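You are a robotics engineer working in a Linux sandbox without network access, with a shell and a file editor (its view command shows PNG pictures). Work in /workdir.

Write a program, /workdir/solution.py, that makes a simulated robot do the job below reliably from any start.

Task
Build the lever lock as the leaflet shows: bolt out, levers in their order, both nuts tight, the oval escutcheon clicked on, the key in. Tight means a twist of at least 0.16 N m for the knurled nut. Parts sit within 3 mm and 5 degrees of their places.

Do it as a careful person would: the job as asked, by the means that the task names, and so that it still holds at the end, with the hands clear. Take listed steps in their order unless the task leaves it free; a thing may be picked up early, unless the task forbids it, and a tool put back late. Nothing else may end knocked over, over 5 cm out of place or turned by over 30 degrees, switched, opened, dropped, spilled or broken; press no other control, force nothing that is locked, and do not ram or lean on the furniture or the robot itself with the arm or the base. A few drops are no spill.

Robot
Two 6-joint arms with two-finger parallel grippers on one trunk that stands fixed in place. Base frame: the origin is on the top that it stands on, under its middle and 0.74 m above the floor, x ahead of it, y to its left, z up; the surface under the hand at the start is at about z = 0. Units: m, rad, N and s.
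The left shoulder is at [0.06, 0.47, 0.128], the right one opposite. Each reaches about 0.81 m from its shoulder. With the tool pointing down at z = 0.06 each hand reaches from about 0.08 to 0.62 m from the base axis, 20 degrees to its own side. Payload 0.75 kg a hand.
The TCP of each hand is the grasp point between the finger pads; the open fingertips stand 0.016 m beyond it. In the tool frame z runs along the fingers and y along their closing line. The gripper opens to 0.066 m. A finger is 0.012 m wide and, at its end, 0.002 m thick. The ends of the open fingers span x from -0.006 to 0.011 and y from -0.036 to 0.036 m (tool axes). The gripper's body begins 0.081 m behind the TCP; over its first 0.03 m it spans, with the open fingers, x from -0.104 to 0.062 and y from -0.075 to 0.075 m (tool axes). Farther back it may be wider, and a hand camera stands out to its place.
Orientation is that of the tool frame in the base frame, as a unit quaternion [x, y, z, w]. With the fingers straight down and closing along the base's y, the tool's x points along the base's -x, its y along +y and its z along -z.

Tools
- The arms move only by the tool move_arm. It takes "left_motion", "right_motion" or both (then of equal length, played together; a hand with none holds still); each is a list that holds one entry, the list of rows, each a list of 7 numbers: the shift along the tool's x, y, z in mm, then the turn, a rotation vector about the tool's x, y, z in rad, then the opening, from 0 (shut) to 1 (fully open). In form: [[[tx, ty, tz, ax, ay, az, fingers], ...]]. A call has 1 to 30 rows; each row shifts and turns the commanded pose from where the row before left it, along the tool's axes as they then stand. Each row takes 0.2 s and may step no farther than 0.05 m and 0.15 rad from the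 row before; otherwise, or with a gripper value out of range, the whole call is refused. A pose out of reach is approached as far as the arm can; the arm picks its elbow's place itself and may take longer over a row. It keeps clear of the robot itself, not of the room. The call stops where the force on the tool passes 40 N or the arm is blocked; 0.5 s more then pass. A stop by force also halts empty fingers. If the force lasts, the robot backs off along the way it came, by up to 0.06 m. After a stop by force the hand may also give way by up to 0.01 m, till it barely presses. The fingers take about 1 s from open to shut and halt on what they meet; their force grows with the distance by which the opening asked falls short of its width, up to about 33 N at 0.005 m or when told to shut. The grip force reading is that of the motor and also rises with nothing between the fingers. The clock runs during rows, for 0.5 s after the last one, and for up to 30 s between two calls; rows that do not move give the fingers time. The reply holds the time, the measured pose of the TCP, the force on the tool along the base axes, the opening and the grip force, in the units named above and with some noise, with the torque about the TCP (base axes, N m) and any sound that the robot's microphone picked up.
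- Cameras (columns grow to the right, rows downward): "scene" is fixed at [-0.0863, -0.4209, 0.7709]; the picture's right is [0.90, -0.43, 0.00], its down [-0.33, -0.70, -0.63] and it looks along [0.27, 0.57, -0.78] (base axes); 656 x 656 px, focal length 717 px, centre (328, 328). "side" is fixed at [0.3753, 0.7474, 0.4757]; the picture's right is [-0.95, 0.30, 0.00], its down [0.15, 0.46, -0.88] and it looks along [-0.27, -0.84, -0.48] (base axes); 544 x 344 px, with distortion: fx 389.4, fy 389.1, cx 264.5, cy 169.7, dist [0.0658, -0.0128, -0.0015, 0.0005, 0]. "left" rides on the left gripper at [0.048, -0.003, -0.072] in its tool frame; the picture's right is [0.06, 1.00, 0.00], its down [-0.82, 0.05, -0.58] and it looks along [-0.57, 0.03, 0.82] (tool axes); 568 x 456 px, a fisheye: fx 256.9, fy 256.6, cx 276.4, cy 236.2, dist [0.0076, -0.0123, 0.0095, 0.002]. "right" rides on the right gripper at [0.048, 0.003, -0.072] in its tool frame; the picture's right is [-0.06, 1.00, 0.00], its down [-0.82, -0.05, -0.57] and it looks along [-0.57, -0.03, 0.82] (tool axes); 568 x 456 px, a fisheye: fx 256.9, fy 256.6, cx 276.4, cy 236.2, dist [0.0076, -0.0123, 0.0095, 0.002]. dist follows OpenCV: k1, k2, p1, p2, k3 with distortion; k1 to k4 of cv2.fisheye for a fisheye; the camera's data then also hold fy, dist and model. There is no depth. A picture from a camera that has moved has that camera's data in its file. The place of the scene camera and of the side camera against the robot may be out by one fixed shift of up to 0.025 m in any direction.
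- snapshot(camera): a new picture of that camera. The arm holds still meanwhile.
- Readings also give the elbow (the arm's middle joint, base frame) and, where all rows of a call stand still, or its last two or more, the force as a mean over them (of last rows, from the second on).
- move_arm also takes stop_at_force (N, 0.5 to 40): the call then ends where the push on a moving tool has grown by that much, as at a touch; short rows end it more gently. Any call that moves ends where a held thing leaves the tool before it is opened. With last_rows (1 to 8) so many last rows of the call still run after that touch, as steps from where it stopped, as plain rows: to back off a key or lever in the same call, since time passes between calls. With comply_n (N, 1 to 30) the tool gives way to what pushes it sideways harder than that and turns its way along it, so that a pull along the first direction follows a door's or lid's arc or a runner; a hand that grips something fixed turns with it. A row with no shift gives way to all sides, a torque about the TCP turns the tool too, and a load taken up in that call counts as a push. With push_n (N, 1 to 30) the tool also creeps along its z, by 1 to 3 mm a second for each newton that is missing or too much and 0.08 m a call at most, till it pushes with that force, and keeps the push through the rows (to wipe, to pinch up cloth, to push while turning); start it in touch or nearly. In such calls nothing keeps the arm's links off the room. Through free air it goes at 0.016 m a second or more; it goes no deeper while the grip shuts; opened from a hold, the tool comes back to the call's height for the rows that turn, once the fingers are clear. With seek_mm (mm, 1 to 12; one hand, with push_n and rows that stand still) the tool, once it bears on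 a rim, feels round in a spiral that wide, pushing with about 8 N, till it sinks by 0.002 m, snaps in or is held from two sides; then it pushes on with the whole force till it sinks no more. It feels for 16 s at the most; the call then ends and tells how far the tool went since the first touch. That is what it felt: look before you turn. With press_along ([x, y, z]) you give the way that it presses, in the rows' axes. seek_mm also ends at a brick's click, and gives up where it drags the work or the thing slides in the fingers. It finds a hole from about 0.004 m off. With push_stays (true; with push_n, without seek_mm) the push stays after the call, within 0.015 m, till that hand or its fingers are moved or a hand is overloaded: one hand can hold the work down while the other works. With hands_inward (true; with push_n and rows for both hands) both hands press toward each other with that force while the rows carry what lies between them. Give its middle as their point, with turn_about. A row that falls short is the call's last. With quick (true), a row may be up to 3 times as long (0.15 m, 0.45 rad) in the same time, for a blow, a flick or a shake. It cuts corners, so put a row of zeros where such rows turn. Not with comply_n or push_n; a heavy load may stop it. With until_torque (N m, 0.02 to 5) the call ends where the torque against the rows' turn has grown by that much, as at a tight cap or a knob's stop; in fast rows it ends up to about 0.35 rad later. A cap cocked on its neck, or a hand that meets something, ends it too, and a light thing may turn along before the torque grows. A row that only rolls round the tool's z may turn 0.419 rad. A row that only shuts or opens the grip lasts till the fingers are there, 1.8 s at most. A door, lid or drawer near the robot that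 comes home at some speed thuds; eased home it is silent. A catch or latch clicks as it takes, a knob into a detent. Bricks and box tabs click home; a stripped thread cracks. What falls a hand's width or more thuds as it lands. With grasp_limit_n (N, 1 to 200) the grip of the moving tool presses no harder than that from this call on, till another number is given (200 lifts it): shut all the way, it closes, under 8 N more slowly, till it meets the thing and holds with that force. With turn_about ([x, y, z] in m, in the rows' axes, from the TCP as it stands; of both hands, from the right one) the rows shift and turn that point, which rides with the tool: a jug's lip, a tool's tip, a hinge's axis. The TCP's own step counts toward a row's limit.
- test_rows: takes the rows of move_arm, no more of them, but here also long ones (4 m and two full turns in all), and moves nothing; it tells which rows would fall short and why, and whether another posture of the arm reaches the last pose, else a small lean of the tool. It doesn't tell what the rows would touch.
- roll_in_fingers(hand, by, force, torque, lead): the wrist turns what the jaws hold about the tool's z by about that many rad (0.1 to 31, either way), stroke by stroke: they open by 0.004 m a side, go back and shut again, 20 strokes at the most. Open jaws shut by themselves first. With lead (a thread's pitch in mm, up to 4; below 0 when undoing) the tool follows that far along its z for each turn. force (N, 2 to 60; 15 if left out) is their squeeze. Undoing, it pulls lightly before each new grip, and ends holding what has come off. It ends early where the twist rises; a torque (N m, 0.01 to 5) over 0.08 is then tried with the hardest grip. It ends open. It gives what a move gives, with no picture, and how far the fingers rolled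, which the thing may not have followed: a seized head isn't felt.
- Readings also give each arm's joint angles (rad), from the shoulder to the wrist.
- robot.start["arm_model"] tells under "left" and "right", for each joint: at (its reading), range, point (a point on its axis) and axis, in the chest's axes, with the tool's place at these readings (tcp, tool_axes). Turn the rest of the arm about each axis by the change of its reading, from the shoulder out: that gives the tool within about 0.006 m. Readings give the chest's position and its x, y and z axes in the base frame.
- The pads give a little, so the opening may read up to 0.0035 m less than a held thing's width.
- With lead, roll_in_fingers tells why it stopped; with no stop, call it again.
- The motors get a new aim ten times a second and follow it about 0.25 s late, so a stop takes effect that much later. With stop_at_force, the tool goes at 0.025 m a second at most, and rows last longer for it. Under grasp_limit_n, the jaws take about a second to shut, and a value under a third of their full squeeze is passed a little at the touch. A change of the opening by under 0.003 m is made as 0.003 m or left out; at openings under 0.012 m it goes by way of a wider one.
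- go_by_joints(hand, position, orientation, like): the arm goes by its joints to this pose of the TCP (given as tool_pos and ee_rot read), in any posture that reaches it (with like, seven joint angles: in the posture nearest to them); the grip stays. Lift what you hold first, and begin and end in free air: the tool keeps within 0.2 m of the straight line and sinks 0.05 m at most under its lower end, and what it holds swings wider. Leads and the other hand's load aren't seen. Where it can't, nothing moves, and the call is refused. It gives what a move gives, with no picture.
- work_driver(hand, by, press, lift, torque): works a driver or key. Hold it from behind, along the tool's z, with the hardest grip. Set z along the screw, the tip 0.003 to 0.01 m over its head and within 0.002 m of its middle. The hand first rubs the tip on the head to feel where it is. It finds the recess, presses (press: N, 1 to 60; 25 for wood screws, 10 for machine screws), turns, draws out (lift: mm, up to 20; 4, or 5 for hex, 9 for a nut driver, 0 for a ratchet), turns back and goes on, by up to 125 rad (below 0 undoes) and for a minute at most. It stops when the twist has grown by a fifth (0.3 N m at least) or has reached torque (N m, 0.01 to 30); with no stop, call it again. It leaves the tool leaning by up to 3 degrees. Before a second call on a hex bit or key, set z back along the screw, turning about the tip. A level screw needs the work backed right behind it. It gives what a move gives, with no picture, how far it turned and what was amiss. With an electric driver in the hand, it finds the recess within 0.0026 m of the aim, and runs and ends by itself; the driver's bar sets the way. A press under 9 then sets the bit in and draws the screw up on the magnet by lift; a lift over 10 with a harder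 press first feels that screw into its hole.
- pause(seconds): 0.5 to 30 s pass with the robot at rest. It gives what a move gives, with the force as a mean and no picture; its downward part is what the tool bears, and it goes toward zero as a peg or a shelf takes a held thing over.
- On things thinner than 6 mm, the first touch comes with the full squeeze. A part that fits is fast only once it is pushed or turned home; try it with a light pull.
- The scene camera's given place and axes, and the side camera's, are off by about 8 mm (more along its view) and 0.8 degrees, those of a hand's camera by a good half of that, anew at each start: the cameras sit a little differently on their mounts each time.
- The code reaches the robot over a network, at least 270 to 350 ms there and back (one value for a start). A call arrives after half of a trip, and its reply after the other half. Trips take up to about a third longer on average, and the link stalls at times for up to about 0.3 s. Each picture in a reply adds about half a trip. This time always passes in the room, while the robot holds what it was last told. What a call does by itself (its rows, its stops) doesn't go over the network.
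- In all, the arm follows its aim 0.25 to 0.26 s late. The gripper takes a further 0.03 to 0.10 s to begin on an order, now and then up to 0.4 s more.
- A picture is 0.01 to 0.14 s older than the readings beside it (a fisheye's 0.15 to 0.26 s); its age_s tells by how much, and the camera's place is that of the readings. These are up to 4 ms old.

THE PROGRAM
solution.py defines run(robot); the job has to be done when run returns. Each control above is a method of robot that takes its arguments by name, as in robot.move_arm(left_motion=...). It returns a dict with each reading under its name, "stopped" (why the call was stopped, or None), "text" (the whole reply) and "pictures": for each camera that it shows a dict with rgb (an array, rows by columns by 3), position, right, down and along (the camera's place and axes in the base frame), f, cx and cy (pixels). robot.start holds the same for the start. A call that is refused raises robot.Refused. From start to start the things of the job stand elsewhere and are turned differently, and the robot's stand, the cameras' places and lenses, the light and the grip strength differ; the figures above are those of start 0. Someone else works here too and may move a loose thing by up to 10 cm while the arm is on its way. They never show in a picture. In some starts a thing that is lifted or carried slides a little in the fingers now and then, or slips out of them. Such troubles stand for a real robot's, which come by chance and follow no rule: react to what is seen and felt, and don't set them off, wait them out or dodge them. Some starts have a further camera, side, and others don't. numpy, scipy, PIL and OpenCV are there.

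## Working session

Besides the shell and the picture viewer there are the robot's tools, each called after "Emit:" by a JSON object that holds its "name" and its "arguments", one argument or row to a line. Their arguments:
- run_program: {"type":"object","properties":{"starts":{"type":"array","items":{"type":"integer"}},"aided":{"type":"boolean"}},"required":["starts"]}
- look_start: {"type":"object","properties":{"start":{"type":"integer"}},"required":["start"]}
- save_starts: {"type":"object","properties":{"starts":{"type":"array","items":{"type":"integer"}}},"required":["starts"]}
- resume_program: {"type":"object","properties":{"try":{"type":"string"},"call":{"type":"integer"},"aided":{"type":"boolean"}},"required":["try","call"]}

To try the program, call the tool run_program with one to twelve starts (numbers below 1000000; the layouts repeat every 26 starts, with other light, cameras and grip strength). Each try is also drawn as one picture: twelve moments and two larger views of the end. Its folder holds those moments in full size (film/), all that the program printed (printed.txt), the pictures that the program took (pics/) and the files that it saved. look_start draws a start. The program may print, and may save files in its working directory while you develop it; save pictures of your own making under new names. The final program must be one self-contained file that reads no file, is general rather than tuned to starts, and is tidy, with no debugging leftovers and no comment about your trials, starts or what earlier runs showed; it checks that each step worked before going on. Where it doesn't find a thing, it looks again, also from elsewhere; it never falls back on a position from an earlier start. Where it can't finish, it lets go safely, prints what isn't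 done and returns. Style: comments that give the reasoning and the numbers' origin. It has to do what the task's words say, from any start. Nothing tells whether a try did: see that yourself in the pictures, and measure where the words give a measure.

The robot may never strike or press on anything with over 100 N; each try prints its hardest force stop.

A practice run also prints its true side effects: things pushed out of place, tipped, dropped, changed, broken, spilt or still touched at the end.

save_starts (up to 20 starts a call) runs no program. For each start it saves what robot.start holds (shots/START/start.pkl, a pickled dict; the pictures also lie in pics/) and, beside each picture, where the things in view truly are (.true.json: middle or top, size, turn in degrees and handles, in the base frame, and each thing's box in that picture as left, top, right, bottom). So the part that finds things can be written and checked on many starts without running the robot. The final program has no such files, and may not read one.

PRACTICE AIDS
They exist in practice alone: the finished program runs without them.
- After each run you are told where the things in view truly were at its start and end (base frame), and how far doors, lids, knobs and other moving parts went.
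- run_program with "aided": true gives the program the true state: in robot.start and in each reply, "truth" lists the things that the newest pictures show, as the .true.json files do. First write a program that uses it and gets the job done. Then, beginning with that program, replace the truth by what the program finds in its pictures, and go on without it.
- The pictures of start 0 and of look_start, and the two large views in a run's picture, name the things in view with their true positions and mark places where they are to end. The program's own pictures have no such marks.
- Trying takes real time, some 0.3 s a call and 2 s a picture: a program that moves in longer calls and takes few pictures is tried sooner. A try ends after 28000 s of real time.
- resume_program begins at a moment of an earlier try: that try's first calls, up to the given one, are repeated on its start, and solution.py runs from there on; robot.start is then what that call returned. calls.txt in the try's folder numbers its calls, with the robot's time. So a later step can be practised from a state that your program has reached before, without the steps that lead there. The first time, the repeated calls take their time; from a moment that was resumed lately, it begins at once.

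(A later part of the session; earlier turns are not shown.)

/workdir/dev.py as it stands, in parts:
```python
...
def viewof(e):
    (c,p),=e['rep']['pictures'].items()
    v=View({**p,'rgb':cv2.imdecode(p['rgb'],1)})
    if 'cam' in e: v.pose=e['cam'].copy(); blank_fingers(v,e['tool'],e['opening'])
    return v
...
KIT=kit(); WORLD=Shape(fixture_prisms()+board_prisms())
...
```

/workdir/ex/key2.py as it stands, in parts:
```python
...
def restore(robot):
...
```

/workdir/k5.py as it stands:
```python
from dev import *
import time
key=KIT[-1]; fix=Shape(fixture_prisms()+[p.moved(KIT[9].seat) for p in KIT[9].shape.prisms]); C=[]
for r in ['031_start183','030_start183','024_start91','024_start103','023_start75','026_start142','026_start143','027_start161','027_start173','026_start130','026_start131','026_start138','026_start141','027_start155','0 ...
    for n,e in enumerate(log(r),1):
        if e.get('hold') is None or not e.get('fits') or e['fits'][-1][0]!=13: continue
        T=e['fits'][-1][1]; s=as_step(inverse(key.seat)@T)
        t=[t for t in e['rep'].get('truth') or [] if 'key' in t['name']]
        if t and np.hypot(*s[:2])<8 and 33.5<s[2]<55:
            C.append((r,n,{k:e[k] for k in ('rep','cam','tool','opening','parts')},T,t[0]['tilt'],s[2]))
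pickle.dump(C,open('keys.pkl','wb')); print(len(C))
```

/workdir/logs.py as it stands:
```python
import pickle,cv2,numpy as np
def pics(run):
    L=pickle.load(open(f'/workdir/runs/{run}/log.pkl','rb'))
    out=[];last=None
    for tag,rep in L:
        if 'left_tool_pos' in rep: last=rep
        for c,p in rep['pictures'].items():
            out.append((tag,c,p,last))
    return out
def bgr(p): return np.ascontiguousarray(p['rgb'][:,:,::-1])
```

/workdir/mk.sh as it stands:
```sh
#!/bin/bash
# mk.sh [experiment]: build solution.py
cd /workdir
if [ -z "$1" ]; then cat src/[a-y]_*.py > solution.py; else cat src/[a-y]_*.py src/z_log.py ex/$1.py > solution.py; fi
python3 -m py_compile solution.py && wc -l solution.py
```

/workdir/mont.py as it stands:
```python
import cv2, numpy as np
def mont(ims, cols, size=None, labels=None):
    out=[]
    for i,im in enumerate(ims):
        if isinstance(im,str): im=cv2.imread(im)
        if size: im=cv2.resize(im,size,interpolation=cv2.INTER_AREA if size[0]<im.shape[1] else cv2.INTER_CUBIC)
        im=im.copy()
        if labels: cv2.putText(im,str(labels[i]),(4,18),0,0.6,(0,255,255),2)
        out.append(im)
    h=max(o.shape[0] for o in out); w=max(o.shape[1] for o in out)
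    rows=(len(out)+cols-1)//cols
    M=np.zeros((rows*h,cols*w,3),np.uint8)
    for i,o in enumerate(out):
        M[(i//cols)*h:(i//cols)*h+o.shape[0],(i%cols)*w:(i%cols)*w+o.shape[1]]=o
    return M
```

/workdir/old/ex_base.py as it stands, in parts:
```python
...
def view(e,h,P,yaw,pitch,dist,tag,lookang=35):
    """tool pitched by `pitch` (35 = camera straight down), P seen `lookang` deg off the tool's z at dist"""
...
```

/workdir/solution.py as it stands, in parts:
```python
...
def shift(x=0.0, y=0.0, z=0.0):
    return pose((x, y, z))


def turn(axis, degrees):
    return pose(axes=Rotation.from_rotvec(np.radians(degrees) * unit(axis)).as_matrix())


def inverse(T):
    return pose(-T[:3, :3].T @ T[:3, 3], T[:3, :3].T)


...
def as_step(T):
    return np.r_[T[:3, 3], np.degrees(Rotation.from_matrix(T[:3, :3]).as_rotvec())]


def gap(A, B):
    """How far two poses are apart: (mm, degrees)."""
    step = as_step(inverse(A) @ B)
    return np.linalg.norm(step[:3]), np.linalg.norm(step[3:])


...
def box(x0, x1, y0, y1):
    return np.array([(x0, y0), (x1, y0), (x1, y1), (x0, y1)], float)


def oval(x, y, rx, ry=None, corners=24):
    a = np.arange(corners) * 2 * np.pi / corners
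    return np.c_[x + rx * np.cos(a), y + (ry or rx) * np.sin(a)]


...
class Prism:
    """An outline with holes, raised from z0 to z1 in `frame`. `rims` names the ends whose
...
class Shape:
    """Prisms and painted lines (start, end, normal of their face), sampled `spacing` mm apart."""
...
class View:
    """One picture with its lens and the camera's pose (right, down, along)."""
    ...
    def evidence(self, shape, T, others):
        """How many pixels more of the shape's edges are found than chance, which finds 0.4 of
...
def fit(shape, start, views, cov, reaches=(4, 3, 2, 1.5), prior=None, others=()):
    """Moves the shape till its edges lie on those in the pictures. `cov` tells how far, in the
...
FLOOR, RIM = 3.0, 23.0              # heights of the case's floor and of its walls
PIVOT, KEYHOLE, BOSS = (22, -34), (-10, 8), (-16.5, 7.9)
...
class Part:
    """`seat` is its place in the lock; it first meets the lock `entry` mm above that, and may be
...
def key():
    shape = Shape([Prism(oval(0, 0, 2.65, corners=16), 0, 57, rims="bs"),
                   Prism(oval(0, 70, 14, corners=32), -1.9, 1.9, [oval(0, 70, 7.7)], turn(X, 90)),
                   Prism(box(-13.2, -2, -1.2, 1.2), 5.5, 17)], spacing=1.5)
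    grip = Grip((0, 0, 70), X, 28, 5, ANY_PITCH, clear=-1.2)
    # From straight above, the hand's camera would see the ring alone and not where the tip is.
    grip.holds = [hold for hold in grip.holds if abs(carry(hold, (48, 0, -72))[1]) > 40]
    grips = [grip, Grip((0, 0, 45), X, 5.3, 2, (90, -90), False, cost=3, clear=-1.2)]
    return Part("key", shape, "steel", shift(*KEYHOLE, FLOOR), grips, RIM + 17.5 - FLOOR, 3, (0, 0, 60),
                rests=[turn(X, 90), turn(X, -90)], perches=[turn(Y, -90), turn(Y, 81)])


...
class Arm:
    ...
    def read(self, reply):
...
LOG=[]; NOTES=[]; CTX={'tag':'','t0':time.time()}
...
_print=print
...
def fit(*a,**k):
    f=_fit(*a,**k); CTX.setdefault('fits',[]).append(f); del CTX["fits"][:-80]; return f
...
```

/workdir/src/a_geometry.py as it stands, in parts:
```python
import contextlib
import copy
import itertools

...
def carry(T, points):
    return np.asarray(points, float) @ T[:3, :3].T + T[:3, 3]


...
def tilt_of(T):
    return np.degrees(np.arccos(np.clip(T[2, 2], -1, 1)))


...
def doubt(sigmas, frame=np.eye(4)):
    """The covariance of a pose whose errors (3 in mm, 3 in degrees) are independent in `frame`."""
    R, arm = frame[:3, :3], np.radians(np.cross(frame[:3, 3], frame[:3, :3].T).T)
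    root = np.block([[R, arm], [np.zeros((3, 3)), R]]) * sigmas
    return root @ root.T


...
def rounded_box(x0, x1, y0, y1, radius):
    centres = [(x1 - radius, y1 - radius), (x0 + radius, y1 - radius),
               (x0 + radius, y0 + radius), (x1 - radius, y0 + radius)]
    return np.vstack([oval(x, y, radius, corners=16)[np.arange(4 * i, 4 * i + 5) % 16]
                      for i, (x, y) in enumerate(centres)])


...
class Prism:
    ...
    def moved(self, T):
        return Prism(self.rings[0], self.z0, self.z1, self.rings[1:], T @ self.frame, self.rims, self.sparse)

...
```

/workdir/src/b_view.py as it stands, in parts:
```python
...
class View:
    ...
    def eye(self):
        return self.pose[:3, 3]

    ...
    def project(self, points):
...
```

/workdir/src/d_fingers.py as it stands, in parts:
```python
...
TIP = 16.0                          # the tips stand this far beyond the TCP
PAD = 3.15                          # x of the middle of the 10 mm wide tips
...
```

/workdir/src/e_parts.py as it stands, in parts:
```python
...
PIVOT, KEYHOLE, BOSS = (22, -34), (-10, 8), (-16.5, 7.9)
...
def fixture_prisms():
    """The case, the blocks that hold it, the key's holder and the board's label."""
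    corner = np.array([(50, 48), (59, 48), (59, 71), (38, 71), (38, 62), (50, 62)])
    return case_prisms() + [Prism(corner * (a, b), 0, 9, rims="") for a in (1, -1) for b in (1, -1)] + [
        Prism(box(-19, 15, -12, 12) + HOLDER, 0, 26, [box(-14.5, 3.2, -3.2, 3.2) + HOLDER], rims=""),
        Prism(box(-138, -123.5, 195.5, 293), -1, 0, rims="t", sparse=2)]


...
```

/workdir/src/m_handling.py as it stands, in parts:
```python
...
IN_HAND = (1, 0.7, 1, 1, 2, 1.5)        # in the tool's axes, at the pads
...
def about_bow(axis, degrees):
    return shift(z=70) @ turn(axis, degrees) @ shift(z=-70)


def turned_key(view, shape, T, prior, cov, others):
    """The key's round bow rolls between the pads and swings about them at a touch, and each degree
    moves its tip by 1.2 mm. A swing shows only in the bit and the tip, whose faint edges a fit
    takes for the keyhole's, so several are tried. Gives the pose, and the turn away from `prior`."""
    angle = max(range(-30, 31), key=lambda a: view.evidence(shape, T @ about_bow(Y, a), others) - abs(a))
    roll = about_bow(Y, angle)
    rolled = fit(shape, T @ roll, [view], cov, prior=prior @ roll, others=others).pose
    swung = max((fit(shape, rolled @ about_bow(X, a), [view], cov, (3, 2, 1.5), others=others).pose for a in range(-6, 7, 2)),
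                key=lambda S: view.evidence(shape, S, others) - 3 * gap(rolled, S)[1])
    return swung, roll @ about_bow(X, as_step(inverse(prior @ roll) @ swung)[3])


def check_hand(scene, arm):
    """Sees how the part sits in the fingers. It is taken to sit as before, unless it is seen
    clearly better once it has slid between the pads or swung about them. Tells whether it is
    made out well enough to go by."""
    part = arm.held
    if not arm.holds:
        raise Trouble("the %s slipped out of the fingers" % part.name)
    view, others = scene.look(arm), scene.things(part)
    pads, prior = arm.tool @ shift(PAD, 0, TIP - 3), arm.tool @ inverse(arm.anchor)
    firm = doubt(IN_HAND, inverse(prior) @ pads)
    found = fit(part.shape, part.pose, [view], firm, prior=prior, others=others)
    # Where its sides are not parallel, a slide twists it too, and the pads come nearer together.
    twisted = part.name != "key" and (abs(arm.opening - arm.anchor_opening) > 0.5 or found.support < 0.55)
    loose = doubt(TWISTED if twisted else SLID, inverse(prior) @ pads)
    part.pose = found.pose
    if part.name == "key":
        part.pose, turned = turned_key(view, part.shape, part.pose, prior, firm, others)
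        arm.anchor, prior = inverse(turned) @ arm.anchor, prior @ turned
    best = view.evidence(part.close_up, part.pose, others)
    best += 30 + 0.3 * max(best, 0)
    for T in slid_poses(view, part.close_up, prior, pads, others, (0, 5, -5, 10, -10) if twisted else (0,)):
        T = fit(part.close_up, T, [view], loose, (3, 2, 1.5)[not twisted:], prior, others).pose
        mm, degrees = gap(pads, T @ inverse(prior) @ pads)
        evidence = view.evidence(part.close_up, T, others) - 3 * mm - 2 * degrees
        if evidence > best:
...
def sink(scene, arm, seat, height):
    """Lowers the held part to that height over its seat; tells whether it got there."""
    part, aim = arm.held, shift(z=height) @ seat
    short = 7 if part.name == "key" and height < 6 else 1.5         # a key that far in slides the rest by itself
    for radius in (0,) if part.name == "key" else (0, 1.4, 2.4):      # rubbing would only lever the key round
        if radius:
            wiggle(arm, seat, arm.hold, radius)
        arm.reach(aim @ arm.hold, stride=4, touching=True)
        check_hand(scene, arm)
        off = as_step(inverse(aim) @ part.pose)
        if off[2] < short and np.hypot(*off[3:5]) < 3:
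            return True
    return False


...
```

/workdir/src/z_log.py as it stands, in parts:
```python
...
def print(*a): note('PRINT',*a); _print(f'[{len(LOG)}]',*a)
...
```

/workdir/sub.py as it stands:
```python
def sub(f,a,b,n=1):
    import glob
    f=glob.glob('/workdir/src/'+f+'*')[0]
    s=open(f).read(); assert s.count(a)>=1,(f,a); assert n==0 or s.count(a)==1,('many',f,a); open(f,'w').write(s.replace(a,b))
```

```bash
cd /workdir && python3 - <<'E'
from sub import sub
import re
s=open('src/m_handling.py').read()
a=s.index('def turned_key'); b=s.index('def check_hand')
s=s[:a]+'''def turned_key(view, key, prior, cov, others):
    """The key's round bow rolls between the pads and swings about them at a touch, and each degree
    moves its tip by 1.2 mm. Gives the key's pose, and by what it has turned away from `prior`."""
    angle = max(range(-30, 31), key=lambda a: view.evidence(key.shape, key.pose @ about_bow(Y, a), others) - abs(a))
    roll = about_bow(Y, angle)
    rolled = fit(key.shape, key.pose @ roll, [view], cov, prior=prior @ roll, others=others).pose
    tip = (inverse(key.seat) @ rolled)[:3, 3]
    if np.hypot(*tip[:2]) < 8 and tip[2] < key.entry - 3.5:         # the keyhole hides and guides it
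        return rolled, roll
    # A swing shows only in the blade, whose faint edges a fit takes for one another, so several are tried.
    swings = [fit(key.shape, rolled @ about_bow(X, a), [view], cov, (3, 2, 1.5), others=others).pose for a in range(-6, 7, 2)]
    swung = max(swings, key=lambda T: view.evidence(key.blade, T, others) - 1.5 * gap(rolled, T)[1])
    return swung, roll @ about_bow(X, as_step(inverse(prior @ roll) @ swung)[3])


'''+s[b:]
open('src/m_handling.py','w').write(s)
sub('m_','turned_key(view, part.shape, part.pose, prior, firm, others)','turned_key(view, part, prior, firm, others)')
sub('m_','''    short = 7 if part.name == "key" and height < 6 else 1.5         # a key that far in slides the rest by itself
''','''    # A key that is nearly home slides the rest by itself.
    short = 1.5 if part.name != "key" else 7 if height < 6 else 2.5
''')
sub('e_','''    shape = Shape([Prism(oval(0, 0, 2.65, corners=16), 0, 57, rims="bs"),
                   Prism(oval(0, 70, 14, corners=32), -1.9, 1.9, [oval(0, 70, 7.7)], turn(X, 90)),
                   Prism(box(-13.2, -2, -1.2, 1.2), 5.5, 17)], spacing=1.5)
''','''    stem, bit = oval(0, 0, 2.65, corners=16), Prism(box(-13.2, -2, -1.2, 1.2), 5.5, 17)
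    bow = Prism(oval(0, 70, 14, corners=32), -1.9, 1.9, [oval(0, 70, 7.7)], turn(X, 90))
    shape = Shape([Prism(stem, 0, 57, rims="bs"), bow, bit], spacing=1.5)
''')
sub('e_','''    return Part("key", shape, "steel", shift(*KEYHOLE, FLOOR), grips, RIM + 17.5 - FLOOR, 3, (0, 0, 60),
                rests=[turn(X, 90), turn(X, -90)], perches=[turn(Y, -90), turn(Y, 81)])
''','''    part = Part("key", shape, "steel", shift(*KEYHOLE, FLOOR), grips, RIM + 17.5 - FLOOR, 3, (0, 0, 60),
                rests=[turn(X, 90), turn(X, -90)], perches=[turn(Y, -90), turn(Y, 81)])
    part.blade = Shape([Prism(stem, 0, 17, rims="bs"), bit], spacing=1)
    return part
''')
E
(cat ex/k_state.txt; echo "TMAX=330; BUDGET=780; FINISH=True; OFFS=[(0,0),(0,-3.5),(0,0),(0,3.5),(0,0),(0,0),(0,0)]"; cat ex/k_restore.txt ex/k_body2.txt) > ex/key2.py; ./mk.sh key2
cat > k8.py <<'E'
import pickle
exec(open('/workdir/solution.py').read())
L=pickle.load(open('/workdir/runs/028_start183/log.pkl','rb')); M=pickle.load(open('/workdir/runs/031_start183/log.pkl','rb'))
class R: start=L[639]['rep']
sc,a,key=restore(R); LOG.append({}); CTX['truth']=None
for n,e in enumerate(M,1):
    if e['kind']!='snapshot': a.read(e['rep']); continue
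    p=e['rep']['pictures']['left']; a.snapshot=lambda p=p: View({**p,'rgb':cv2.imdecode(p['rgb'],1)})
    t=time.time(); check_hand(sc,a); tt=[t_ for t_ in e['rep']['truth'] if 'key' in t_['name']][0]
    _print(n,as_step(inverse(key.seat)@key.pose),'true tilt',tt['tilt'],'%.1fs'%(time.time()-t))
E
timeout 60 python3 k8.py
```

```text
2477 solution.py
1 [-0.11 -2.12 39.96 -2.07  0.04 -0.15] true tilt 2 2.9s
6 [-0.86 -2.28 39.39 -2.19 -0.14  0.55] true tilt 2 3.3s
10 [ 0.07 -2.37 39.87 -2.61 -0.14  1.64] true tilt 3 3.1s
12 [-0.65  0.17 31.66 -2.36 -0.13  0.28] true tilt 3 2.5s
14 [ 0.21 -0.86 40.15 -3.76 -0.35  0.12] true tilt 4 2.8s
18 [-0.28 -3.65 41.09 -3.34 -0.2  -0.12] true tilt 3 2.8s
20 [-0.66  0.28 39.84 -0.26  0.26  0.21] true tilt 0 3.0s
22 [ 0.03 -0.17 31.48  0.1  -0.25 -0.09] true tilt 0 2.9s
24 [-1.58  0.12 37.78 -0.19  0.05 -0.78] true tilt 0 3.1s
```

Emit:
{"name": "resume_program", "arguments": {
  "try": "028_start183",
  "call": 640,
  "aided": true
}}

```text
start 183: the program ran to its end; ended at 2527 s after 157 calls; force stops 0; side effects: none; picture: runs/032_start183/film.png
truly, at the start (base frame, m): lock bolt middle [0.356, 0.212, 0.018], turned 92.0 degrees; red-tipped lever middle [0.277, 0.226, 0.023], turned -90.0 degrees; white-tipped lever middle [0.13, 0.226, 0.023], turned -90.0 degrees; blue-tipped lever middle [0.204, 0.331, 0.023], turned -90.0 degrees; black-tipped lever middle [0.276, 0.331, 0.023], turned -90.0 degrees; green-tipped lever middle [0.13, 0.331, 0.023], turned -90.0 degrees; purple-tipped lever middle [0.203, 0.226, 0.023], turned -90.0 degrees; spring comb middle [0.357, 0.13, 0.011], turned 152.0 degrees; ward block middle [0.119, 0.042, 0.02], turned 111.0 degrees; lock cap middle [0.206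, -0.07, 0.019], turned -90.0 degrees; six-lever key middle [0.133, -0.17, 0.054], turned -90.0 degrees; knurled nut middle [0.328, -0.169, 0.019], turned 53.0 degrees; knurled nut middle [0.382, -0.149, 0.007], turned 12.0 degrees; oval escutcheon middle [0.105, -0.055, 0.024], turned 0.0 degrees; lock leaflet middle [0.509, 0.165, 0.133], turned -83.0 degrees; lever lock case middle [0.211, 0.08, 0.03], turned -90.0 degrees
truly, at the end (base frame, m): lock bolt middle [0.233, 0.098, 0.028], turned -90.0 degrees; white-tipped lever middle [0.234, 0.072, 0.021], turned -91.0 degrees; purple-tipped lever middle [0.231, 0.073, 0.031], turned -90.0 degrees; lock cap middle [0.21, 0.081, 0.042], turned -91.0 degrees; six-lever key middle [0.199, 0.09, 0.057], turned -90.0 degrees; knurled nut middle [0.176, 0.033, 0.044], turned -78.0 degrees; knurled nut middle [0.252, 0.129, 0.044], turned -28.0 degrees; oval escutcheon middle [0.194, 0.089, 0.05], turned 90.0 degrees; lock leaflet middle [0.509, 0.165, 0.133], turned -83.0 degrees; lever lock case middle [0.211, 0.081, 0.03], turned -90.0 degrees; lock kit board middle [0.205, 0.08, 0.019], turned -90.0 degrees
[12] IN (0, 0) lean 27 [ 0.5  -2.25 31.73 -0.75  0.09  0.31] | err [ 0.6 -1.7 -1.3] yaw 0.3 tilt 0.8/0 37
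[19] IN (0, -3.5) lean 28 [-0.07 -1.38 29.56  0.45  0.04 -0.15] | err [ 1.  -1.7 -1.4] yaw 0.9 tilt 0.5/0 73
[28] IN (0, 0) lean 27 [-0.23 -1.72 31.45 -0.37 -0.03 -0.33] | err [ 0.7 -1.4 -1.5] yaw 0.7 tilt 0.4/0 113
[36] NO (0, 3.5) lean 30 [ 1.24  2.5  35.13  1.58 -0.08  0.43] | err [ 0.2 -1.7 -0.9] yaw 0.4 tilt 1.6/1 149
[49] NO (0, 0) lean 32 [ 1.4   0.11 34.99  2.56 -0.34 -0.06] | err [ 1.2 -1.8 -1.1] yaw 0.9 tilt 2.6/4 201
[80] NO (0, 0) lean 32 [-1.03 -2.12 32.66 -0.66  0.18  0.35] | err [ 1.1 -2.6 -1.3] yaw 0.4 tilt 0.7/0 327
[157] done
calls 157 secs 748 MB 234
```

```bash
cd /workdir; sed 's/  */ /g' runs/032_start183/notes.txt | awk '{n=substr($1,2,length($1)-2)+0; if (n>=36) print}' | grep -Ev 'world|move [0-3]\.' | sed 's/ SLID d \[[^]]*\]//' | cut -c1-150
```

```text
[36] hand key 0.58 n161 seat [ 1.24 2.5 35.13 1.58 -0.08 0.43] | err [ 0.2 -1.7 -0.9] yaw 0.4 tilt 1.6/1
[36] PRINT NO (0, 3.5) lean 30 [ 1.24 2.5 35.13 1.58 -0.08 0.43] | err [ 0.2 -1.7 -0.9] yaw 0.4 tilt 1.6/1 149
[37] move 4.9 miss [ 1.04 -0.8 0.68] 0.28deg F [-0.5, -1.1, -0.4] open 26.8
[38] hand key 0.58 n165 seat [ 1.98 0.07 40.77 0.79 -0. 0.47] | err [ 1. -1.5 -1.2] yaw 0.5 tilt 0.8/1
[42] hand key 0.60 n165 seat [ 1.25 0.49 40.41 -0.2 -0.36 0.14] | err [ 1. -1.4 -1.6] yaw 0.1 tilt 0.4/0
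[47] hand key 0.60 n165 seat [ 0.59 0.38 39.33 -0.03 0.02 -0.02] | err [ 0.6 -1.6 -0.7] yaw 1.0 tilt 0.0/0
[48] move 9.4 miss [ 1.07 -2.81 5.06] 1.03deg F [0.0, -1.8, 2.2] open 26.8
[49] hand key 0.59 n166 seat [ 1.4 0.11 34.99 2.56 -0.34 -0.06] | err [ 1.2 -1.8 -1.1] yaw 0.9 tilt 2.6/4
[49] PRINT NO (0, 0) lean 32 [ 1.4 0.11 34.99 2.56 -0.34 -0.06] | err [ 1.2 -1.8 -1.1] yaw 0.9 tilt 2.6/4 201
[50] move 5.0 miss [ 0.96 -0.2 -2.17] 0.22deg F [0.9, -1.1, -0.8] open 26.8
[51] hand key 0.58 n171 seat [ 1.88 0.48 37.52 3.03 -0.31 0.05] | err [ 0.7 -2.7 -1.5] yaw 0.1 tilt 3.0/4
[52] move 4.8 miss [-1.2 -0.95 0.16] 0.14deg F [0.6, -2.2, 0.5] open 26.8
[56] hand key 0.57 n175 seat [ 0.21 3.28 40.2 2.86 -0.04 0.01] | err [ 1.2 -0.8 -1.9] yaw 1.0 tilt 2.9/1
[61] hand key 0.56 n171 seat [-0.15 -3.33 40.58 -2.94 -0.13 -0.41] | err [ 0.8 -2.2 -1.5] yaw 0.6 tilt 2.9/2
[63] hand key 0.56 n175 seat [-1.07 3.56 40.27 3.03 0.51 0.38] | err [ 0.3 -0.7 -1.8] yaw 0.4 tilt 3.1/1
[68] hand key 0.57 n171 seat [ 1.33 -4.31 41.33 -3.1 -0.29 0.02] | err [ 1.1 -2. -0.7] yaw 1.0 tilt 3.1/2
[73] hand key 0.56 n174 seat [ 1.82 2.65 39.44 2.66 -0.16 0.26] | err [ 0.7 -1.3 -1.6] yaw 0.3 tilt 2.7/1
[78] hand key 0.60 n171 seat [ 1.48 -3.76 40.62 -2.57 -0.45 -0.28] | err [ 1.2 -2.9 -1.4] yaw 0.7 tilt 2.6/2
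[79] move 10.4 miss [-0.76 -1.51 2.37] 0.32deg F [0.0, -0.7, 0.7] open 26.8
[80] hand key 0.59 n171 seat [-1.03 -2.12 32.66 -0.66 0.18 0.35] | err [ 1.1 -2.6 -1.3] yaw 0.4 tilt 0.7/0
[80] PRINT NO (0, 0) lean 32 [-1.03 -2.12 32.66 -0.66 0.18 0.35] | err [ 1.1 -2.6 -1.3] yaw 0.4 tilt 0.7/0 327
[81] move 7.3 miss [ 0.4 0.07 -0.85] 0.27deg F [-0.6, 0.9, -1.1] open 26.8
[82] hand key 0.56 n175 seat [-1.37 2.33 38.65 2.6 0.23 0.87] | err [ 0.8 -1.6 -1.4] yaw 0.9 tilt 2.6/0
[82] -- lead_in
[84] hand key 0.57 n171 seat [ 0.43 -3.75 42.21 -3.26 -0.08 -0.48] | err [ 1.4 -1.4 -0.9] yaw 0.5 tilt 3.3/3
[88] hand key 0.58 n175 seat [-0.79 3.53 40.27 3.35 0.33 0.5 ] | err [ 0.5 -0.9 -0.8] yaw 0.5 tilt 3.4/1
[93] hand key 0.59 n171 seat [ 0.52 -1.27 39.91 -2.65 -0.21 -0.02] | err [ 1.4 -1.3 -1.1] yaw 1.0 tilt 2.7/3
[96] hand key 0.60 n175 seat [ 0.51 3.33 40.49 2.68 0.18 -0.16] | err [ 0.6 -0.6 -0.6] yaw 0.8 tilt 2.7/0
[101] hand key 0.58 n171 seat [ 1.56 -5.08 41.71 -3.4 -0.5 -0.05] | err [ 1.2 -1.6 -0.4] yaw 1.0 tilt 3.4/3
[103] hand key 0.59 n171 seat [-0.42 0.19 38.75 0.42 0.04 0.32] | err [ 0.6 -2.1 -1.3] yaw 0.3 tilt 0.4/1
[104] move 8.3 miss [ 1.77 -1.37 4.24] 0.75deg F [1.0, -0.7, 2.7] open 26.8
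[105] hand key 0.55 n170 seat [ 1.86 3.08 35.24 3.74 -0.08 0.08] | err [ 0.8 -0.7 -0.8] yaw 0.1 tilt 3.7/1
[106] move 5.3 miss [ 0.77 -1.37 1.29] 0.45deg F [0.0, -1.0, 0.0] open 26.8
[107] hand key 0.53 n172 seat [ 2.49 -2.36 42. 0.07 -0.05 -0.01] | err [ 0.5 -2.4 -1. ] yaw 1.0 tilt 0.1/1
[112] hand key 0.57 n176 seat [ 0.71 3.67 40.54 3.41 0.16 0.34] | err [ 0.8 -0.8 -1.5] yaw 0.3 tilt 3.4/1
[117] hand key 0.59 n172 seat [-1.68 -3.98 40.66 -3.28 -0.25 -0.78] | err [ 1.2 -1.6 -1.4] yaw 0.2 tilt 3.3/3
[122] hand key 0.59 n176 seat [-0.6 3.08 39.83 2.92 0.16 -0.34] | err [ 0.5 -1.1 -2.2] yaw 0.7 tilt 2.9/1
[125] hand key 0.58 n174 seat [-2.8 0.65 40.32 -1.8 0.29 0.07] | err [ 0.4 -2. -0.7] yaw 1.1 tilt 1.8/2
[126] move 4.1 miss [0.05 0.88 0.7 ] 0.26deg F [-0.2, 1.2, -0.6] open 26.8
[129] hand key 0.60 n174 seat [-0.13 -1.97 39.84 -0.43 0. -0.19] | err [ 0.9 -2.7 -1.2] yaw 0.8 tilt 0.4/0
[133] hand key 0.59 n174 seat [-0.4 -0.58 40.89 -0.03 0.27 0.3 ] | err [ 0.8 -2.6 -1.1] yaw 0.3 tilt 0.3/0
[134] move 10.4 miss [-0.14 -0.33 0.45] 0.29deg F [0.0, 0.1, -0.6] open 26.8
[135] hand key 0.56 n167 seat [-0.89 -0.24 30.76 -0.25 0.1 -0.23] | err [ 1.2 -2.1 -1.2] yaw 0.8 tilt 0.3/2
[136] move 9.3 miss [-1.18 -1.26 1.21] 0.45deg F [1.1, 0.4, 0.5] open 26.8
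[137] hand key 0.57 n154 seat [-0.28 -3.04 23.26 -1.27 -0.46 0.05] | err [ 0.4 -2.1 -1.7] yaw 1.1 tilt 1.3/1
[138] move 23.2 miss [-0.08 -0.84 0.9 ] 0.19deg F [-1.0, 0.5, -0.5] open 26.8
[139] hand key 0.60 n117 seat [ 0.09 1.6 1.38 1.46 0.05 -0.24] | err [ 1.1 -0.5 -0.6] yaw 0.8 tilt 1.5/1
[140] move 5.5 miss [ 0.26 -1.88 3.34] 0.53deg F [0.1, -0.1, 1.0] open 26.8
[140] -- wiggle
[143] move 7.2 miss [ 0.47 -1.97 4.83] 0.72deg F [0.3, -1.1, 1.0] open 26.7
[145] grip 40 -> 39.7 0.0
[146] move 35.0 miss [-0.67 0.6 -0.74] 0.12deg F [-0.1, -0.3, -0.3] open 39.7
[147] grip 66.0 -> 65.7 0.0
[147] -- check_seat
[149] move 18.1 miss [-0.56 -1.42 2.36] 0.18deg F [-0.6, 2.3, -1.5] open 65.7
[152] move 12.8 miss [ 1.36 -0.56 -1.4 ] 0.24deg F [0.6, -2.2, 0.2] open 65.7
[153] track key 0.65 n300 d [ 1.64 -0.88 0.48 -2.01 -3.43 1.03] | err [ 1.1 -0.4 0.4] yaw 1.0 tilt 4.0/3
[153] track key 0.36 n318 d [-1.07 -0.54 0.88 -1.22 1.16 -0.32] | err [ 1.8 -0.7 4.9] yaw -0.3 tilt 1.7/3
[153] track key 0.31 n327 d [-0.4 -0.18 -0.71 -0.68 0.65 -0.18] | err [ 2.1 -0.7 7.3] yaw -0.2 tilt 0.9/3
[153] -- put_away
[154] grip 69.7 -> 65.7 0.0
[157] move 366.1 miss [-1.06 -1.29 -1.4 ] 1.30deg F [0.8, -0.1, 0.3] open 65.7
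[157] -- put_away
[157] PRINT done
```

View /workdir/runs/032_start183/film.png

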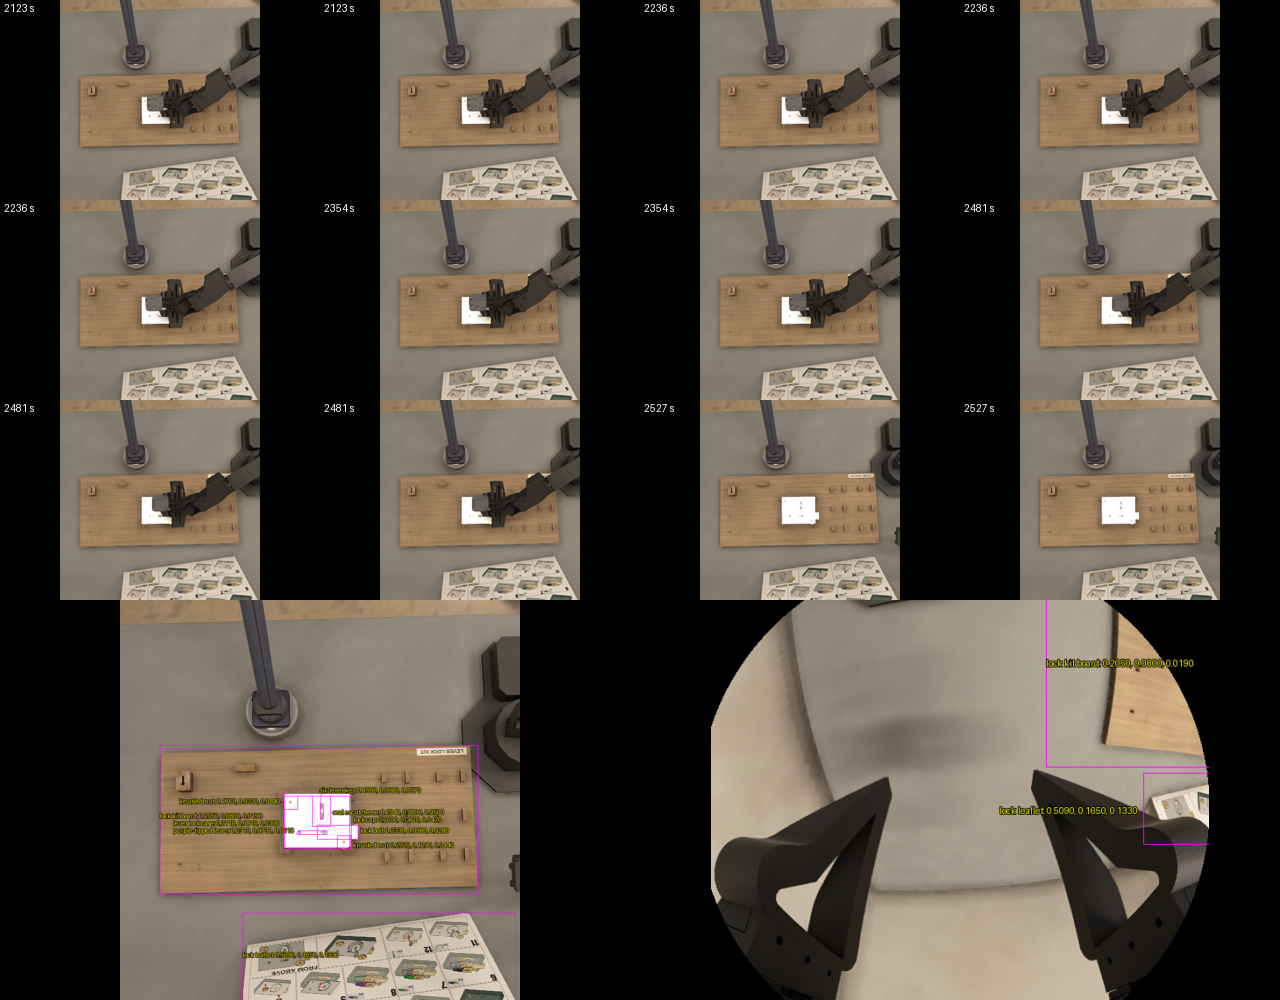

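```bash
cd /workdir && sed -i "s/for r in \['031_start183'/for r in ['032_start183','031_start183'/" k5.py && cat > k7.py <<'E'
from dev import *
from multiprocessing import Pool
key=KIT[-1]; esc=KIT[-2]; fix=Shape(fixture_prisms()+[p.moved(KIT[9].seat) for p in KIT[9].shape.prisms]); C=pickle.load(open('keys.pkl','rb'))
stem=oval(0,0,2.65,corners=16)
b2=Shape([Prism(stem,0,17,rims="bs"),Prism(box(-13.2,-2,-1.2,1.2),5.5,17,rims="bs")],[((-13.2,1.2*s,17),(-2.6,1.2*s,17),s*Y) for s in (1,-1)],1)
ring=rounded_box(-10.6,10.6,-4,4,3); ring=carry(esc.seat,np.c_[ring,np.full(len(ring),3.5)])
def one(c):
    r,n,e,T,tt,z=c; v=viewof(e); m=viewof(e)
    cv2.fillConvexPoly(m.free,np.round(m.project(ring)).astype(np.int32),0)
    oth=[(fix,np.eye(4))]+[(p.shape,P) for p,P in zip(KIT[:-1],e['parts']) if P is not None]
    pads=e['tool']@shift(PAD,0,TIP-3); firm=doubt(IN_HAND,inverse(T)@pads)
    F=[fit(key.shape,T@about_bow(X,a),[v],firm,(3,2,1.5),others=oth).pose for a in range(-6,7,2)]
    return [(tilt_of(P),gap(T,P)[1],v.evidence(key.shape,P,oth),v.evidence(key.blade,P,oth),m.evidence(key.blade,P,oth),v.evidence(b2,P,oth),m.evidence(b2,P,oth)) for P in F]
if __name__=='__main__':
    R=np.array(Pool(2).map(one,C)); tt=np.array([c[4] for c in C]); new=np.array([c[0][:3]=='032' for c in C]); pickle.dump((R,tt,new),open('keys_r.pkl','wb'))
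    print(len(C),new.sum())
    for name,w in dict(full=(1,0,0,0,0),blade=(0,1,0,0,0),blade_m=(0,0,1,0,0),b2=(0,0,0,1,0),b2_m=(0,0,0,0,1),b2_both=(0,0,0,.5,.5),f_b2=(.3,0,0,1,0),f_b2m=(.3,0,0,0,1),f_b2both=(.3,0,0,.5,.5)).items():
        row=[]
        for pen in (0,0.5,1,1.5,2.5):
            k=(R[:,:,2:]@w-pen*R[:,:,1]).argmax(1); d=R[np.arange(len(C)),k,0]-tt
            row.append(' '.join('%.2f/%d'%(np.sqrt((d[s]**2).mean()),(np.abs(d[s])>1.8).sum()) for s in (~new,new)))
        print('%9s'%name,' | '.join(row))
E
timeout 40 python3 k5.py && OMP_NUM_THREADS=1 timeout 120 python3 k7.py
```

```text
193
193 36
     full 1.26/22 1.07/5 | 1.24/21 1.15/6 | 1.26/23 1.20/7 | 1.28/25 1.19/7 | 1.18/21 1.26/8
    blade 1.05/18 1.28/9 | 1.04/17 1.28/9 | 1.02/15 1.28/9 | 1.01/14 1.28/9 | 1.14/14 1.28/9
  blade_m 1.26/22 1.16/8 | 1.18/21 1.16/8 | 1.15/19 1.10/7 | 1.25/22 1.20/8 | 1.57/25 1.28/9
       b2 1.24/16 0.53/0 | 1.19/14 0.65/1 | 1.02/11 0.67/1 | 1.03/11 0.67/1 | 1.35/15 0.81/2
     b2_m 1.24/17 0.81/2 | 1.17/16 0.78/1 | 1.34/18 0.54/0 | 1.55/21 0.54/0 | 1.67/23 0.55/0
  b2_both 1.14/13 0.77/1 | 1.06/12 0.54/0 | 1.08/14 0.53/0 | 1.30/16 0.53/0 | 1.57/20 0.53/0
     f_b2 1.03/12 0.58/0 | 1.02/11 0.71/1 | 1.01/10 0.82/2 | 1.00/9 0.82/2 | 0.91/8 0.82/2
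    f_b2m 1.01/12 0.57/0 | 1.02/13 0.57/0 | 1.02/13 0.56/0 | 1.02/13 0.56/0 | 1.14/16 0.55/0
 f_b2both 1.02/10 0.55/0 | 0.93/9 0.55/0 | 0.93/9 0.55/0 | 0.93/9 0.55/0 | 0.97/10 0.71/1
```

```bash
cd /workdir && grep -n "def project" -A14 src/b_view.py && grep -n "^import\|^from" src/a_geometry.py && python3 - <<'E'
from sub import sub
sub('e_','''    stem, bit = oval(0, 0, 2.65, corners=16), Prism(box(-13.2, -2, -1.2, 1.2), 5.5, 17)
''','''    stem, bit = oval(0, 0, 2.65, corners=16), box(-13.2, -2, -1.2, 1.2)
''')
sub('e_','rims="bs"), bow, bit], spacing=1.5)','rims="bs"), bow, Prism(bit, 5.5, 17)], spacing=1.5)')
sub('e_','''    part.blade = Shape([Prism(stem, 0, 17, rims="bs"), bit], spacing=1)
''','''    # The lower end alone. Of the bit's two top edges, only the nearer one shows against steel.
    tops = [((-13.2, 1.2 * side, 17), (-2.6, 1.2 * side, 17), side * Y) for side in (1, -1)]
    part.blade = Shape([Prism(stem, 0, 17, rims="bs"), Prism(bit, 5.5, 17, rims="bs")], tops, 1)
''')
sub('m_','''    # A swing shows only in the blade, whose faint edges a fit takes for one another, so several are tried.
    swings = [fit(key.shape, rolled @ about_bow(X, a), [view], cov, (3, 2, 1.5), others=others).pose for a in range(-6, 7, 2)]
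    swung = max(swings, key=lambda T: view.evidence(key.blade, T, others) - 1.5 * gap(rolled, T)[1])
''','''    # A swing shows mostly in the blade, whose faint edges a fit takes for one another or for those
    # of the escutcheon's slot. So several swings are tried, and edges on the slot count half.
    slot = np.array([(*(corner + BOSS), RIM + 16.5) for corner in rounded_box(-10.6, 10.6, -4, 4, 3)])
    blanked = copy.copy(view)
    blanked.free = cv2.fillConvexPoly(view.free.copy(), np.round(view.project(slot)).astype(np.int32), 0)

    def merit(T):
        blade = np.mean([picture.evidence(key.blade, T, others) for picture in (view, blanked)])
        return blade + 0.3 * view.evidence(key.shape, T, others) - gap(rolled, T)[1]

    swung = max((fit(key.shape, rolled @ about_bow(X, a), [view], cov, (3, 2, 1.5), others=others).pose
                 for a in range(-6, 7, 2)), key=merit)
''')
sub('a_','import contextlib\n','import contextlib\nimport copy\n')
E
(cat ex/k_state.txt; echo "TMAX=170; BUDGET=520; FINISH=True; OFFS=[(0,0),(0,3.5),(0,0),(0,0)]"; cat ex/k_restore.txt ex/k_body2.txt) > ex/key2.py; ./mk.sh key2
sed -i "s/031_start183/032_start183/; s/for n,e in enumerate(M,1):/for n,e in enumerate(M[:90],1):/; s/    t=time.time(); check_hand/    if n>12 and n<36: continue\n    t=time.time(); check_hand/" k8.py; timeout 90 python3 k8.py
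```

```text
32:    def project(self, points):
33-        P = (np.asarray(points, float) - self.eye) @ self.pose[:3, :3]
34-        if self.fisheye:
35-            r = np.maximum(np.hypot(P[..., 0], P[..., 1]), 1e-9)
36-            flat = P[..., :2] * (self.bend(np.minimum(np.arctan2(r, P[..., 2]), 1.6)) / r)[..., None]
37-        else:
38-            flat = P[..., :2] / np.maximum(P[..., 2:], 1e-3)
39-            r2 = np.minimum((flat ** 2).sum(-1, keepdims=True), 2)
40-            flat = flat * (1 + self.dist[0] * r2 + self.dist[1] * r2 ** 2)
41-        return flat * self.focal + self.centre
42-
43-    def rays(self, pixels):
44-        flat = (np.asarray(pixels, float) - self.centre) / self.focal
45-        r = np.maximum(np.linalg.norm(flat, axis=-1, keepdims=True), 1e-9)
46-        if self.fisheye:
1:import contextlib
2:import copy
3:import itertools
5:import cv2
6:import numpy as np
7:from scipy.spatial.transform import Rotation
2489 solution.py
1 [-0.1  -2.1  39.97 -2.09  0.03 -0.22] true tilt 2 3.5s
6 [ 1.76  1.2  39.75 -0.42 -0.27  0.52] true tilt 0 3.4s
10 [-0.36 -0.14 39.97  0.25  0.06  0.08] true tilt 0 3.4s
12 [ 0.5  -2.23 31.74 -0.75  0.09  0.31] true tilt 0 2.7s
36 [ 1.31  1.39 35.17  0.59 -0.05  0.43] true tilt 1 2.9s
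38 [ 2.02 -0.   40.71  0.75  0.03  0.42] true tilt 1 2.9s
42 [ 1.3   0.39 40.47 -0.4  -0.34  0.16] true tilt 0 2.7s
47 [ 0.61  0.36 39.31 -0.05  0.07 -0.01] true tilt 0 3.0s
49 [ 1.42  0.09 34.97  2.56 -0.29 -0.06] true tilt 4 2.4s
51 [ 1.9   0.44 37.49  3.   -0.27  0.03] true tilt 4 2.3s
56 [ 0.26  0.33 40.24  0.26  0.04 -0.16] true tilt 1 2.7s
61 [-0.08 -3.84 40.22 -3.1  -0.1  -0.64] true tilt 2 3.0s
63 [-0.85  0.11 39.87  0.21  0.36  0.23] true tilt 1 2.6s
68 [ 1.39 -4.79 40.83 -3.08 -0.31 -0.28] true tilt 2 3.4s
73 [ 2.02 -0.16 39.59  0.26 -0.31  0.18] true tilt 1 2.7s
78 [ 1.5  -3.77 40.77 -2.85 -0.45 -0.39] true tilt 2 3.0s
80 [-1.01 -2.15 32.68 -0.7   0.19  0.34] true tilt 0 2.8s
82 [-1.32 -1.25 38.19 -0.37  0.28  0.77] true tilt 0 2.8s
84 [ 0.49 -4.33 41.52 -3.21 -0.1  -0.33] true tilt 3 2.7s
88 [-0.65 -0.12 39.64  0.37  0.26  0.45] true tilt 1 2.8s
```

Emit:
{"name": "resume_program", "arguments": {
  "try": "028_start183",
  "call": 640,
  "aided": false
}}

```text
start 183: the program ran to its end; ended at 2355 s after 83 calls; force stops 0; side effects: ll key is still touched; picture: runs/033_start183/film.png
truly, at the start (base frame, m): lock bolt middle [0.356, 0.212, 0.018], turned 92.0 degrees; red-tipped lever middle [0.277, 0.226, 0.023], turned -90.0 degrees; white-tipped lever middle [0.13, 0.226, 0.023], turned -90.0 degrees; blue-tipped lever middle [0.204, 0.331, 0.023], turned -90.0 degrees; black-tipped lever middle [0.276, 0.331, 0.023], turned -90.0 degrees; green-tipped lever middle [0.13, 0.331, 0.023], turned -90.0 degrees; purple-tipped lever middle [0.203, 0.226, 0.023], turned -90.0 degrees; spring comb middle [0.357, 0.13, 0.011], turned 152.0 degrees; ward block middle [0.119, 0.042, 0.02], turned 111.0 degrees; lock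 cap middle [0.206, -0.07, 0.019], turned -90.0 degrees; six-lever key middle [0.133, -0.17, 0.054], turned -90.0 degrees; knurled nut middle [0.328, -0.169, 0.019], turned 53.0 degrees; knurled nut middle [0.382, -0.149, 0.007], turned 12.0 degrees; oval escutcheon middle [0.105, -0.055, 0.024], turned 0.0 degrees; lock leaflet middle [0.509, 0.165, 0.133], turned -83.0 degrees; lever lock case middle [0.211, 0.08, 0.03], turned -90.0 degrees
truly, at the end (base frame, m): lock bolt middle [0.233, 0.098, 0.028], turned -90.0 degrees; purple-tipped lever middle [0.231, 0.073, 0.031], turned -90.0 degrees; lock cap middle [0.21, 0.081, 0.042], turned -91.0 degrees; six-lever key middle [0.2, 0.089, 0.057], turned -90.0 degrees; knurled nut middle [0.176, 0.033, 0.044], turned -78.0 degrees; knurled nut middle [0.252, 0.129, 0.044], turned -28.0 degrees; oval escutcheon middle [0.194, 0.089, 0.05], turned 90.0 degrees; lever lock case middle [0.211, 0.081, 0.03], turned -90.0 degrees; lock kit board middle [0.205, 0.08, 0.019], turned -90.0 degrees; lock leaflet middle [0.509, 0.165, 0.133], turned -83.0 degrees
[10] IN (0, 0) lean 27 [ 0.15 -2.26 31.77 -0.75 -0.18  0.22]  48
[18] NO (0, 3.5) lean 29 [ 0.45  1.62 35.36  0.79  0.08  0.07]  99
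[28] IN (0, 0) lean 29 [ 0.24 -0.79 30.02 -0.31 -0.04  0.26]  164
budget
calls 83 secs 535 MB 164
```

```bash
cd /workdir && ./mk.sh; sed 's/  */ /g' runs/033_start183/notes.txt | grep -Ev 'world|move [0-3]\.|^ |Traceback' | sed 's/ SLID d \[[^]]*\]//' | cut -c1-130
```

```text
2358 solution.py
[1] hand key 0.58 n164 seat [-0.11 -2.11 39.98 -2.1 0.04 -0.19] 
[6] hand key 0.62 n163 seat [ 0.64 1.19 39.58 -0.51 -0.23 0.16] 
[8] hand key 0.61 n163 seat [-0.37 -0.22 40.25 0.47 0.2 0.2 ] 
[9] move 10.3 miss [ 0.37 -1.51 1.66] 0.32deg F [0.3, -0.4, 0.3] open 26.8
[10] hand key 0.59 n159 seat [ 0.15 -2.26 31.77 -0.75 -0.18 0.22] 
[10] PRINT IN (0, 0) lean 27 [ 0.15 -2.26 31.77 -0.75 -0.18 0.22] 48
[11] move 8.2 miss [ 0.72 -0.01 -1.19] 0.18deg F [1.0, -1.2, -0.5] open 26.8
[12] hand key 0.60 n163 seat [ 1.06 -1.89 38.67 -0.04 -0.27 0.42] 
[16] hand key 0.61 n163 seat [-0.11 -0.22 39.89 -0.2 -0.03 -0.27] 
[17] move 10.5 miss [ 0.56 -2.96 5.17] 0.92deg F [1.3, -0.9, 5.1] open 26.8
[18] hand key 0.57 n161 seat [ 0.45 1.62 35.36 0.79 0.08 0.07] 
[18] PRINT NO (0, 3.5) lean 29 [ 0.45 1.62 35.36 0.79 0.08 0.07] 99
[19] move 4.6 miss [-1.36 1.57 -0.24] 0.23deg F [-1.7, 2.3, -0.8] open 26.8
[20] hand key 0.60 n165 seat [-0.99 3.21 39.74 0.84 0.16 0.11] 
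[23] hand key 0.59 n165 seat [ 0.06 0.97 39.1 0.46 0.02 -0.16] 
[26] hand key 0.60 n166 seat [-0.55 -0.24 40.73 0.08 0.2 0.05] 
[27] move 10.7 miss [ 0.12 -0.59 0.07] 0.16deg F [-0.5, -0.3, -1.4] open 26.8
[28] hand key 0.60 n160 seat [ 0.24 -0.79 30.02 -0.31 -0.04 0.26] 
[28] PRINT IN (0, 0) lean 29 [ 0.24 -0.79 30.02 -0.31 -0.04 0.26] 164
[29] move 10.0 miss [ 0.8 0.48 -1.93] 0.29deg F [0.5, 0.3, -1.0] open 26.8
[30] hand key 0.61 n165 seat [ 0.95 -1.23 38.33 -0.59 0.01 0.26] 
[30] -- lead_in
[32] hand key 0.60 n165 seat [-0.81 0.67 39.73 -0.11 0.15 0.26] 
[35] hand key 0.62 n165 seat [-0.27 0.06 39.82 0.35 0.23 -0.19] 
[36] move 9.3 miss [-0.45 -2.22 4.18] 0.64deg F [0.8, -0.1, 3.3] open 26.8
[37] hand key 0.60 n168 seat [-0.72 -0.09 35.1 1.57 0.04 0.37] 
[38] move 5.4 miss [-0.47 -0.32 0.81] 0.24deg F [-1.3, -1.2, -0.4] open 26.8
[39] hand key 0.59 n169 seat [-1.01 -0.58 41.34 1.57 0.18 0.19] 
[42] hand key 0.57 n169 seat [-0.53 0.09 39.98 0.19 0.2 0. ] 
[43] move 9.5 miss [-0.38 -0.82 4.37] 0.50deg F [0.6, -0.8, 0.7] open 26.8
[44] hand key 0.62 n168 seat [-0.64 0.35 34.92 0.76 0.13 -0.01] 
[45] move 5.6 miss [ 0.32 -0.31 0.18] 0.24deg F [0.8, -0.9, -2.0] open 26.8
[46] hand key 0.59 n170 seat [-0.22 0.16 40.37 0.88 -0.13 -0.18] 
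[51] hand key 0.58 n170 seat [ 0.43 0.73 39.57 0.02 0.02 0.01] 
[52] move 9.1 miss [ 0.71 -1.43 4.3 ] 0.98deg F [-1.0, 0.6, 3.4] open 26.8
[53] hand key 0.60 n168 seat [ 1.09 -0.3 35.02 1.08 -0.31 0.2 ] 
[54] move 5.5 miss [-0.27 -0.22 -0.64] 0.33deg F [0.0, -0.4, -0.7] open 26.8
[55] hand key 0.58 n173 seat [ 0.83 -0.35 39.67 1.45 -0.25 0.64] 
[58] hand key 0.58 n174 seat [-0.33 0.05 40.94 0.19 -0.06 -0.35] 
[59] move 10.5 miss [-0.17 -1.59 4.07] 0.78deg F [0.8, -1.0, 2.5] open 26.8
[60] hand key 0.58 n174 seat [-0.32 -0.36 35.16 0.88 0.18 -0.8 ] 
[61] move 5.3 miss [-0.95 1.19 0.27] 0.75deg F [-0.7, -0.8, -1.5] open 26.8
[62] hand key 0.59 n175 seat [-0.89 1.08 40.69 1.04 -0.01 -0.93] 
[66] hand key 0.57 n175 seat [ 3.5 -1.04 39.71 -0.19 -0.33 0.6 ] 
[71] hand key 0.57 n175 seat [ 0.68 -1.08 41.27 -0.22 -0.1 0.26] 
[74] hand key 0.62 n175 seat [-0. 0.62 39.63 0.16 0.05 0.19] 
[75] move 9.2 miss [ 0.54 -1.32 0.81] 0.29deg F [-1.2, -0.8, 0.4] open 26.8
[76] hand key 0.58 n170 seat [ 0.47 -1.87 31.27 -0.59 -0.07 -0.06] 
[77] move 9.8 miss [-0.19 -0.83 0.49] 0.18deg F [0.0, 0.8, -0.1] open 26.8
[78] hand key 0.61 n155 seat [-0.23 -1.97 22.03 -0.96 0.03 -0.2 ] 
[79] move 21.9 miss [ 0.22 -1.15 1.54] 0.35deg F [0.2, -0.5, -1.3] open 26.8
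[80] hand key 0.54 n119 seat [-0.06 0.52 1.41 0.93 -0.22 -0.08] 
[81] move 5.6 miss [-0.51 -2.61 2.43] 0.35deg F [-1.3, 3.0, 4.0] open 26.8
[81] -- wiggle
RuntimeError: budget
```

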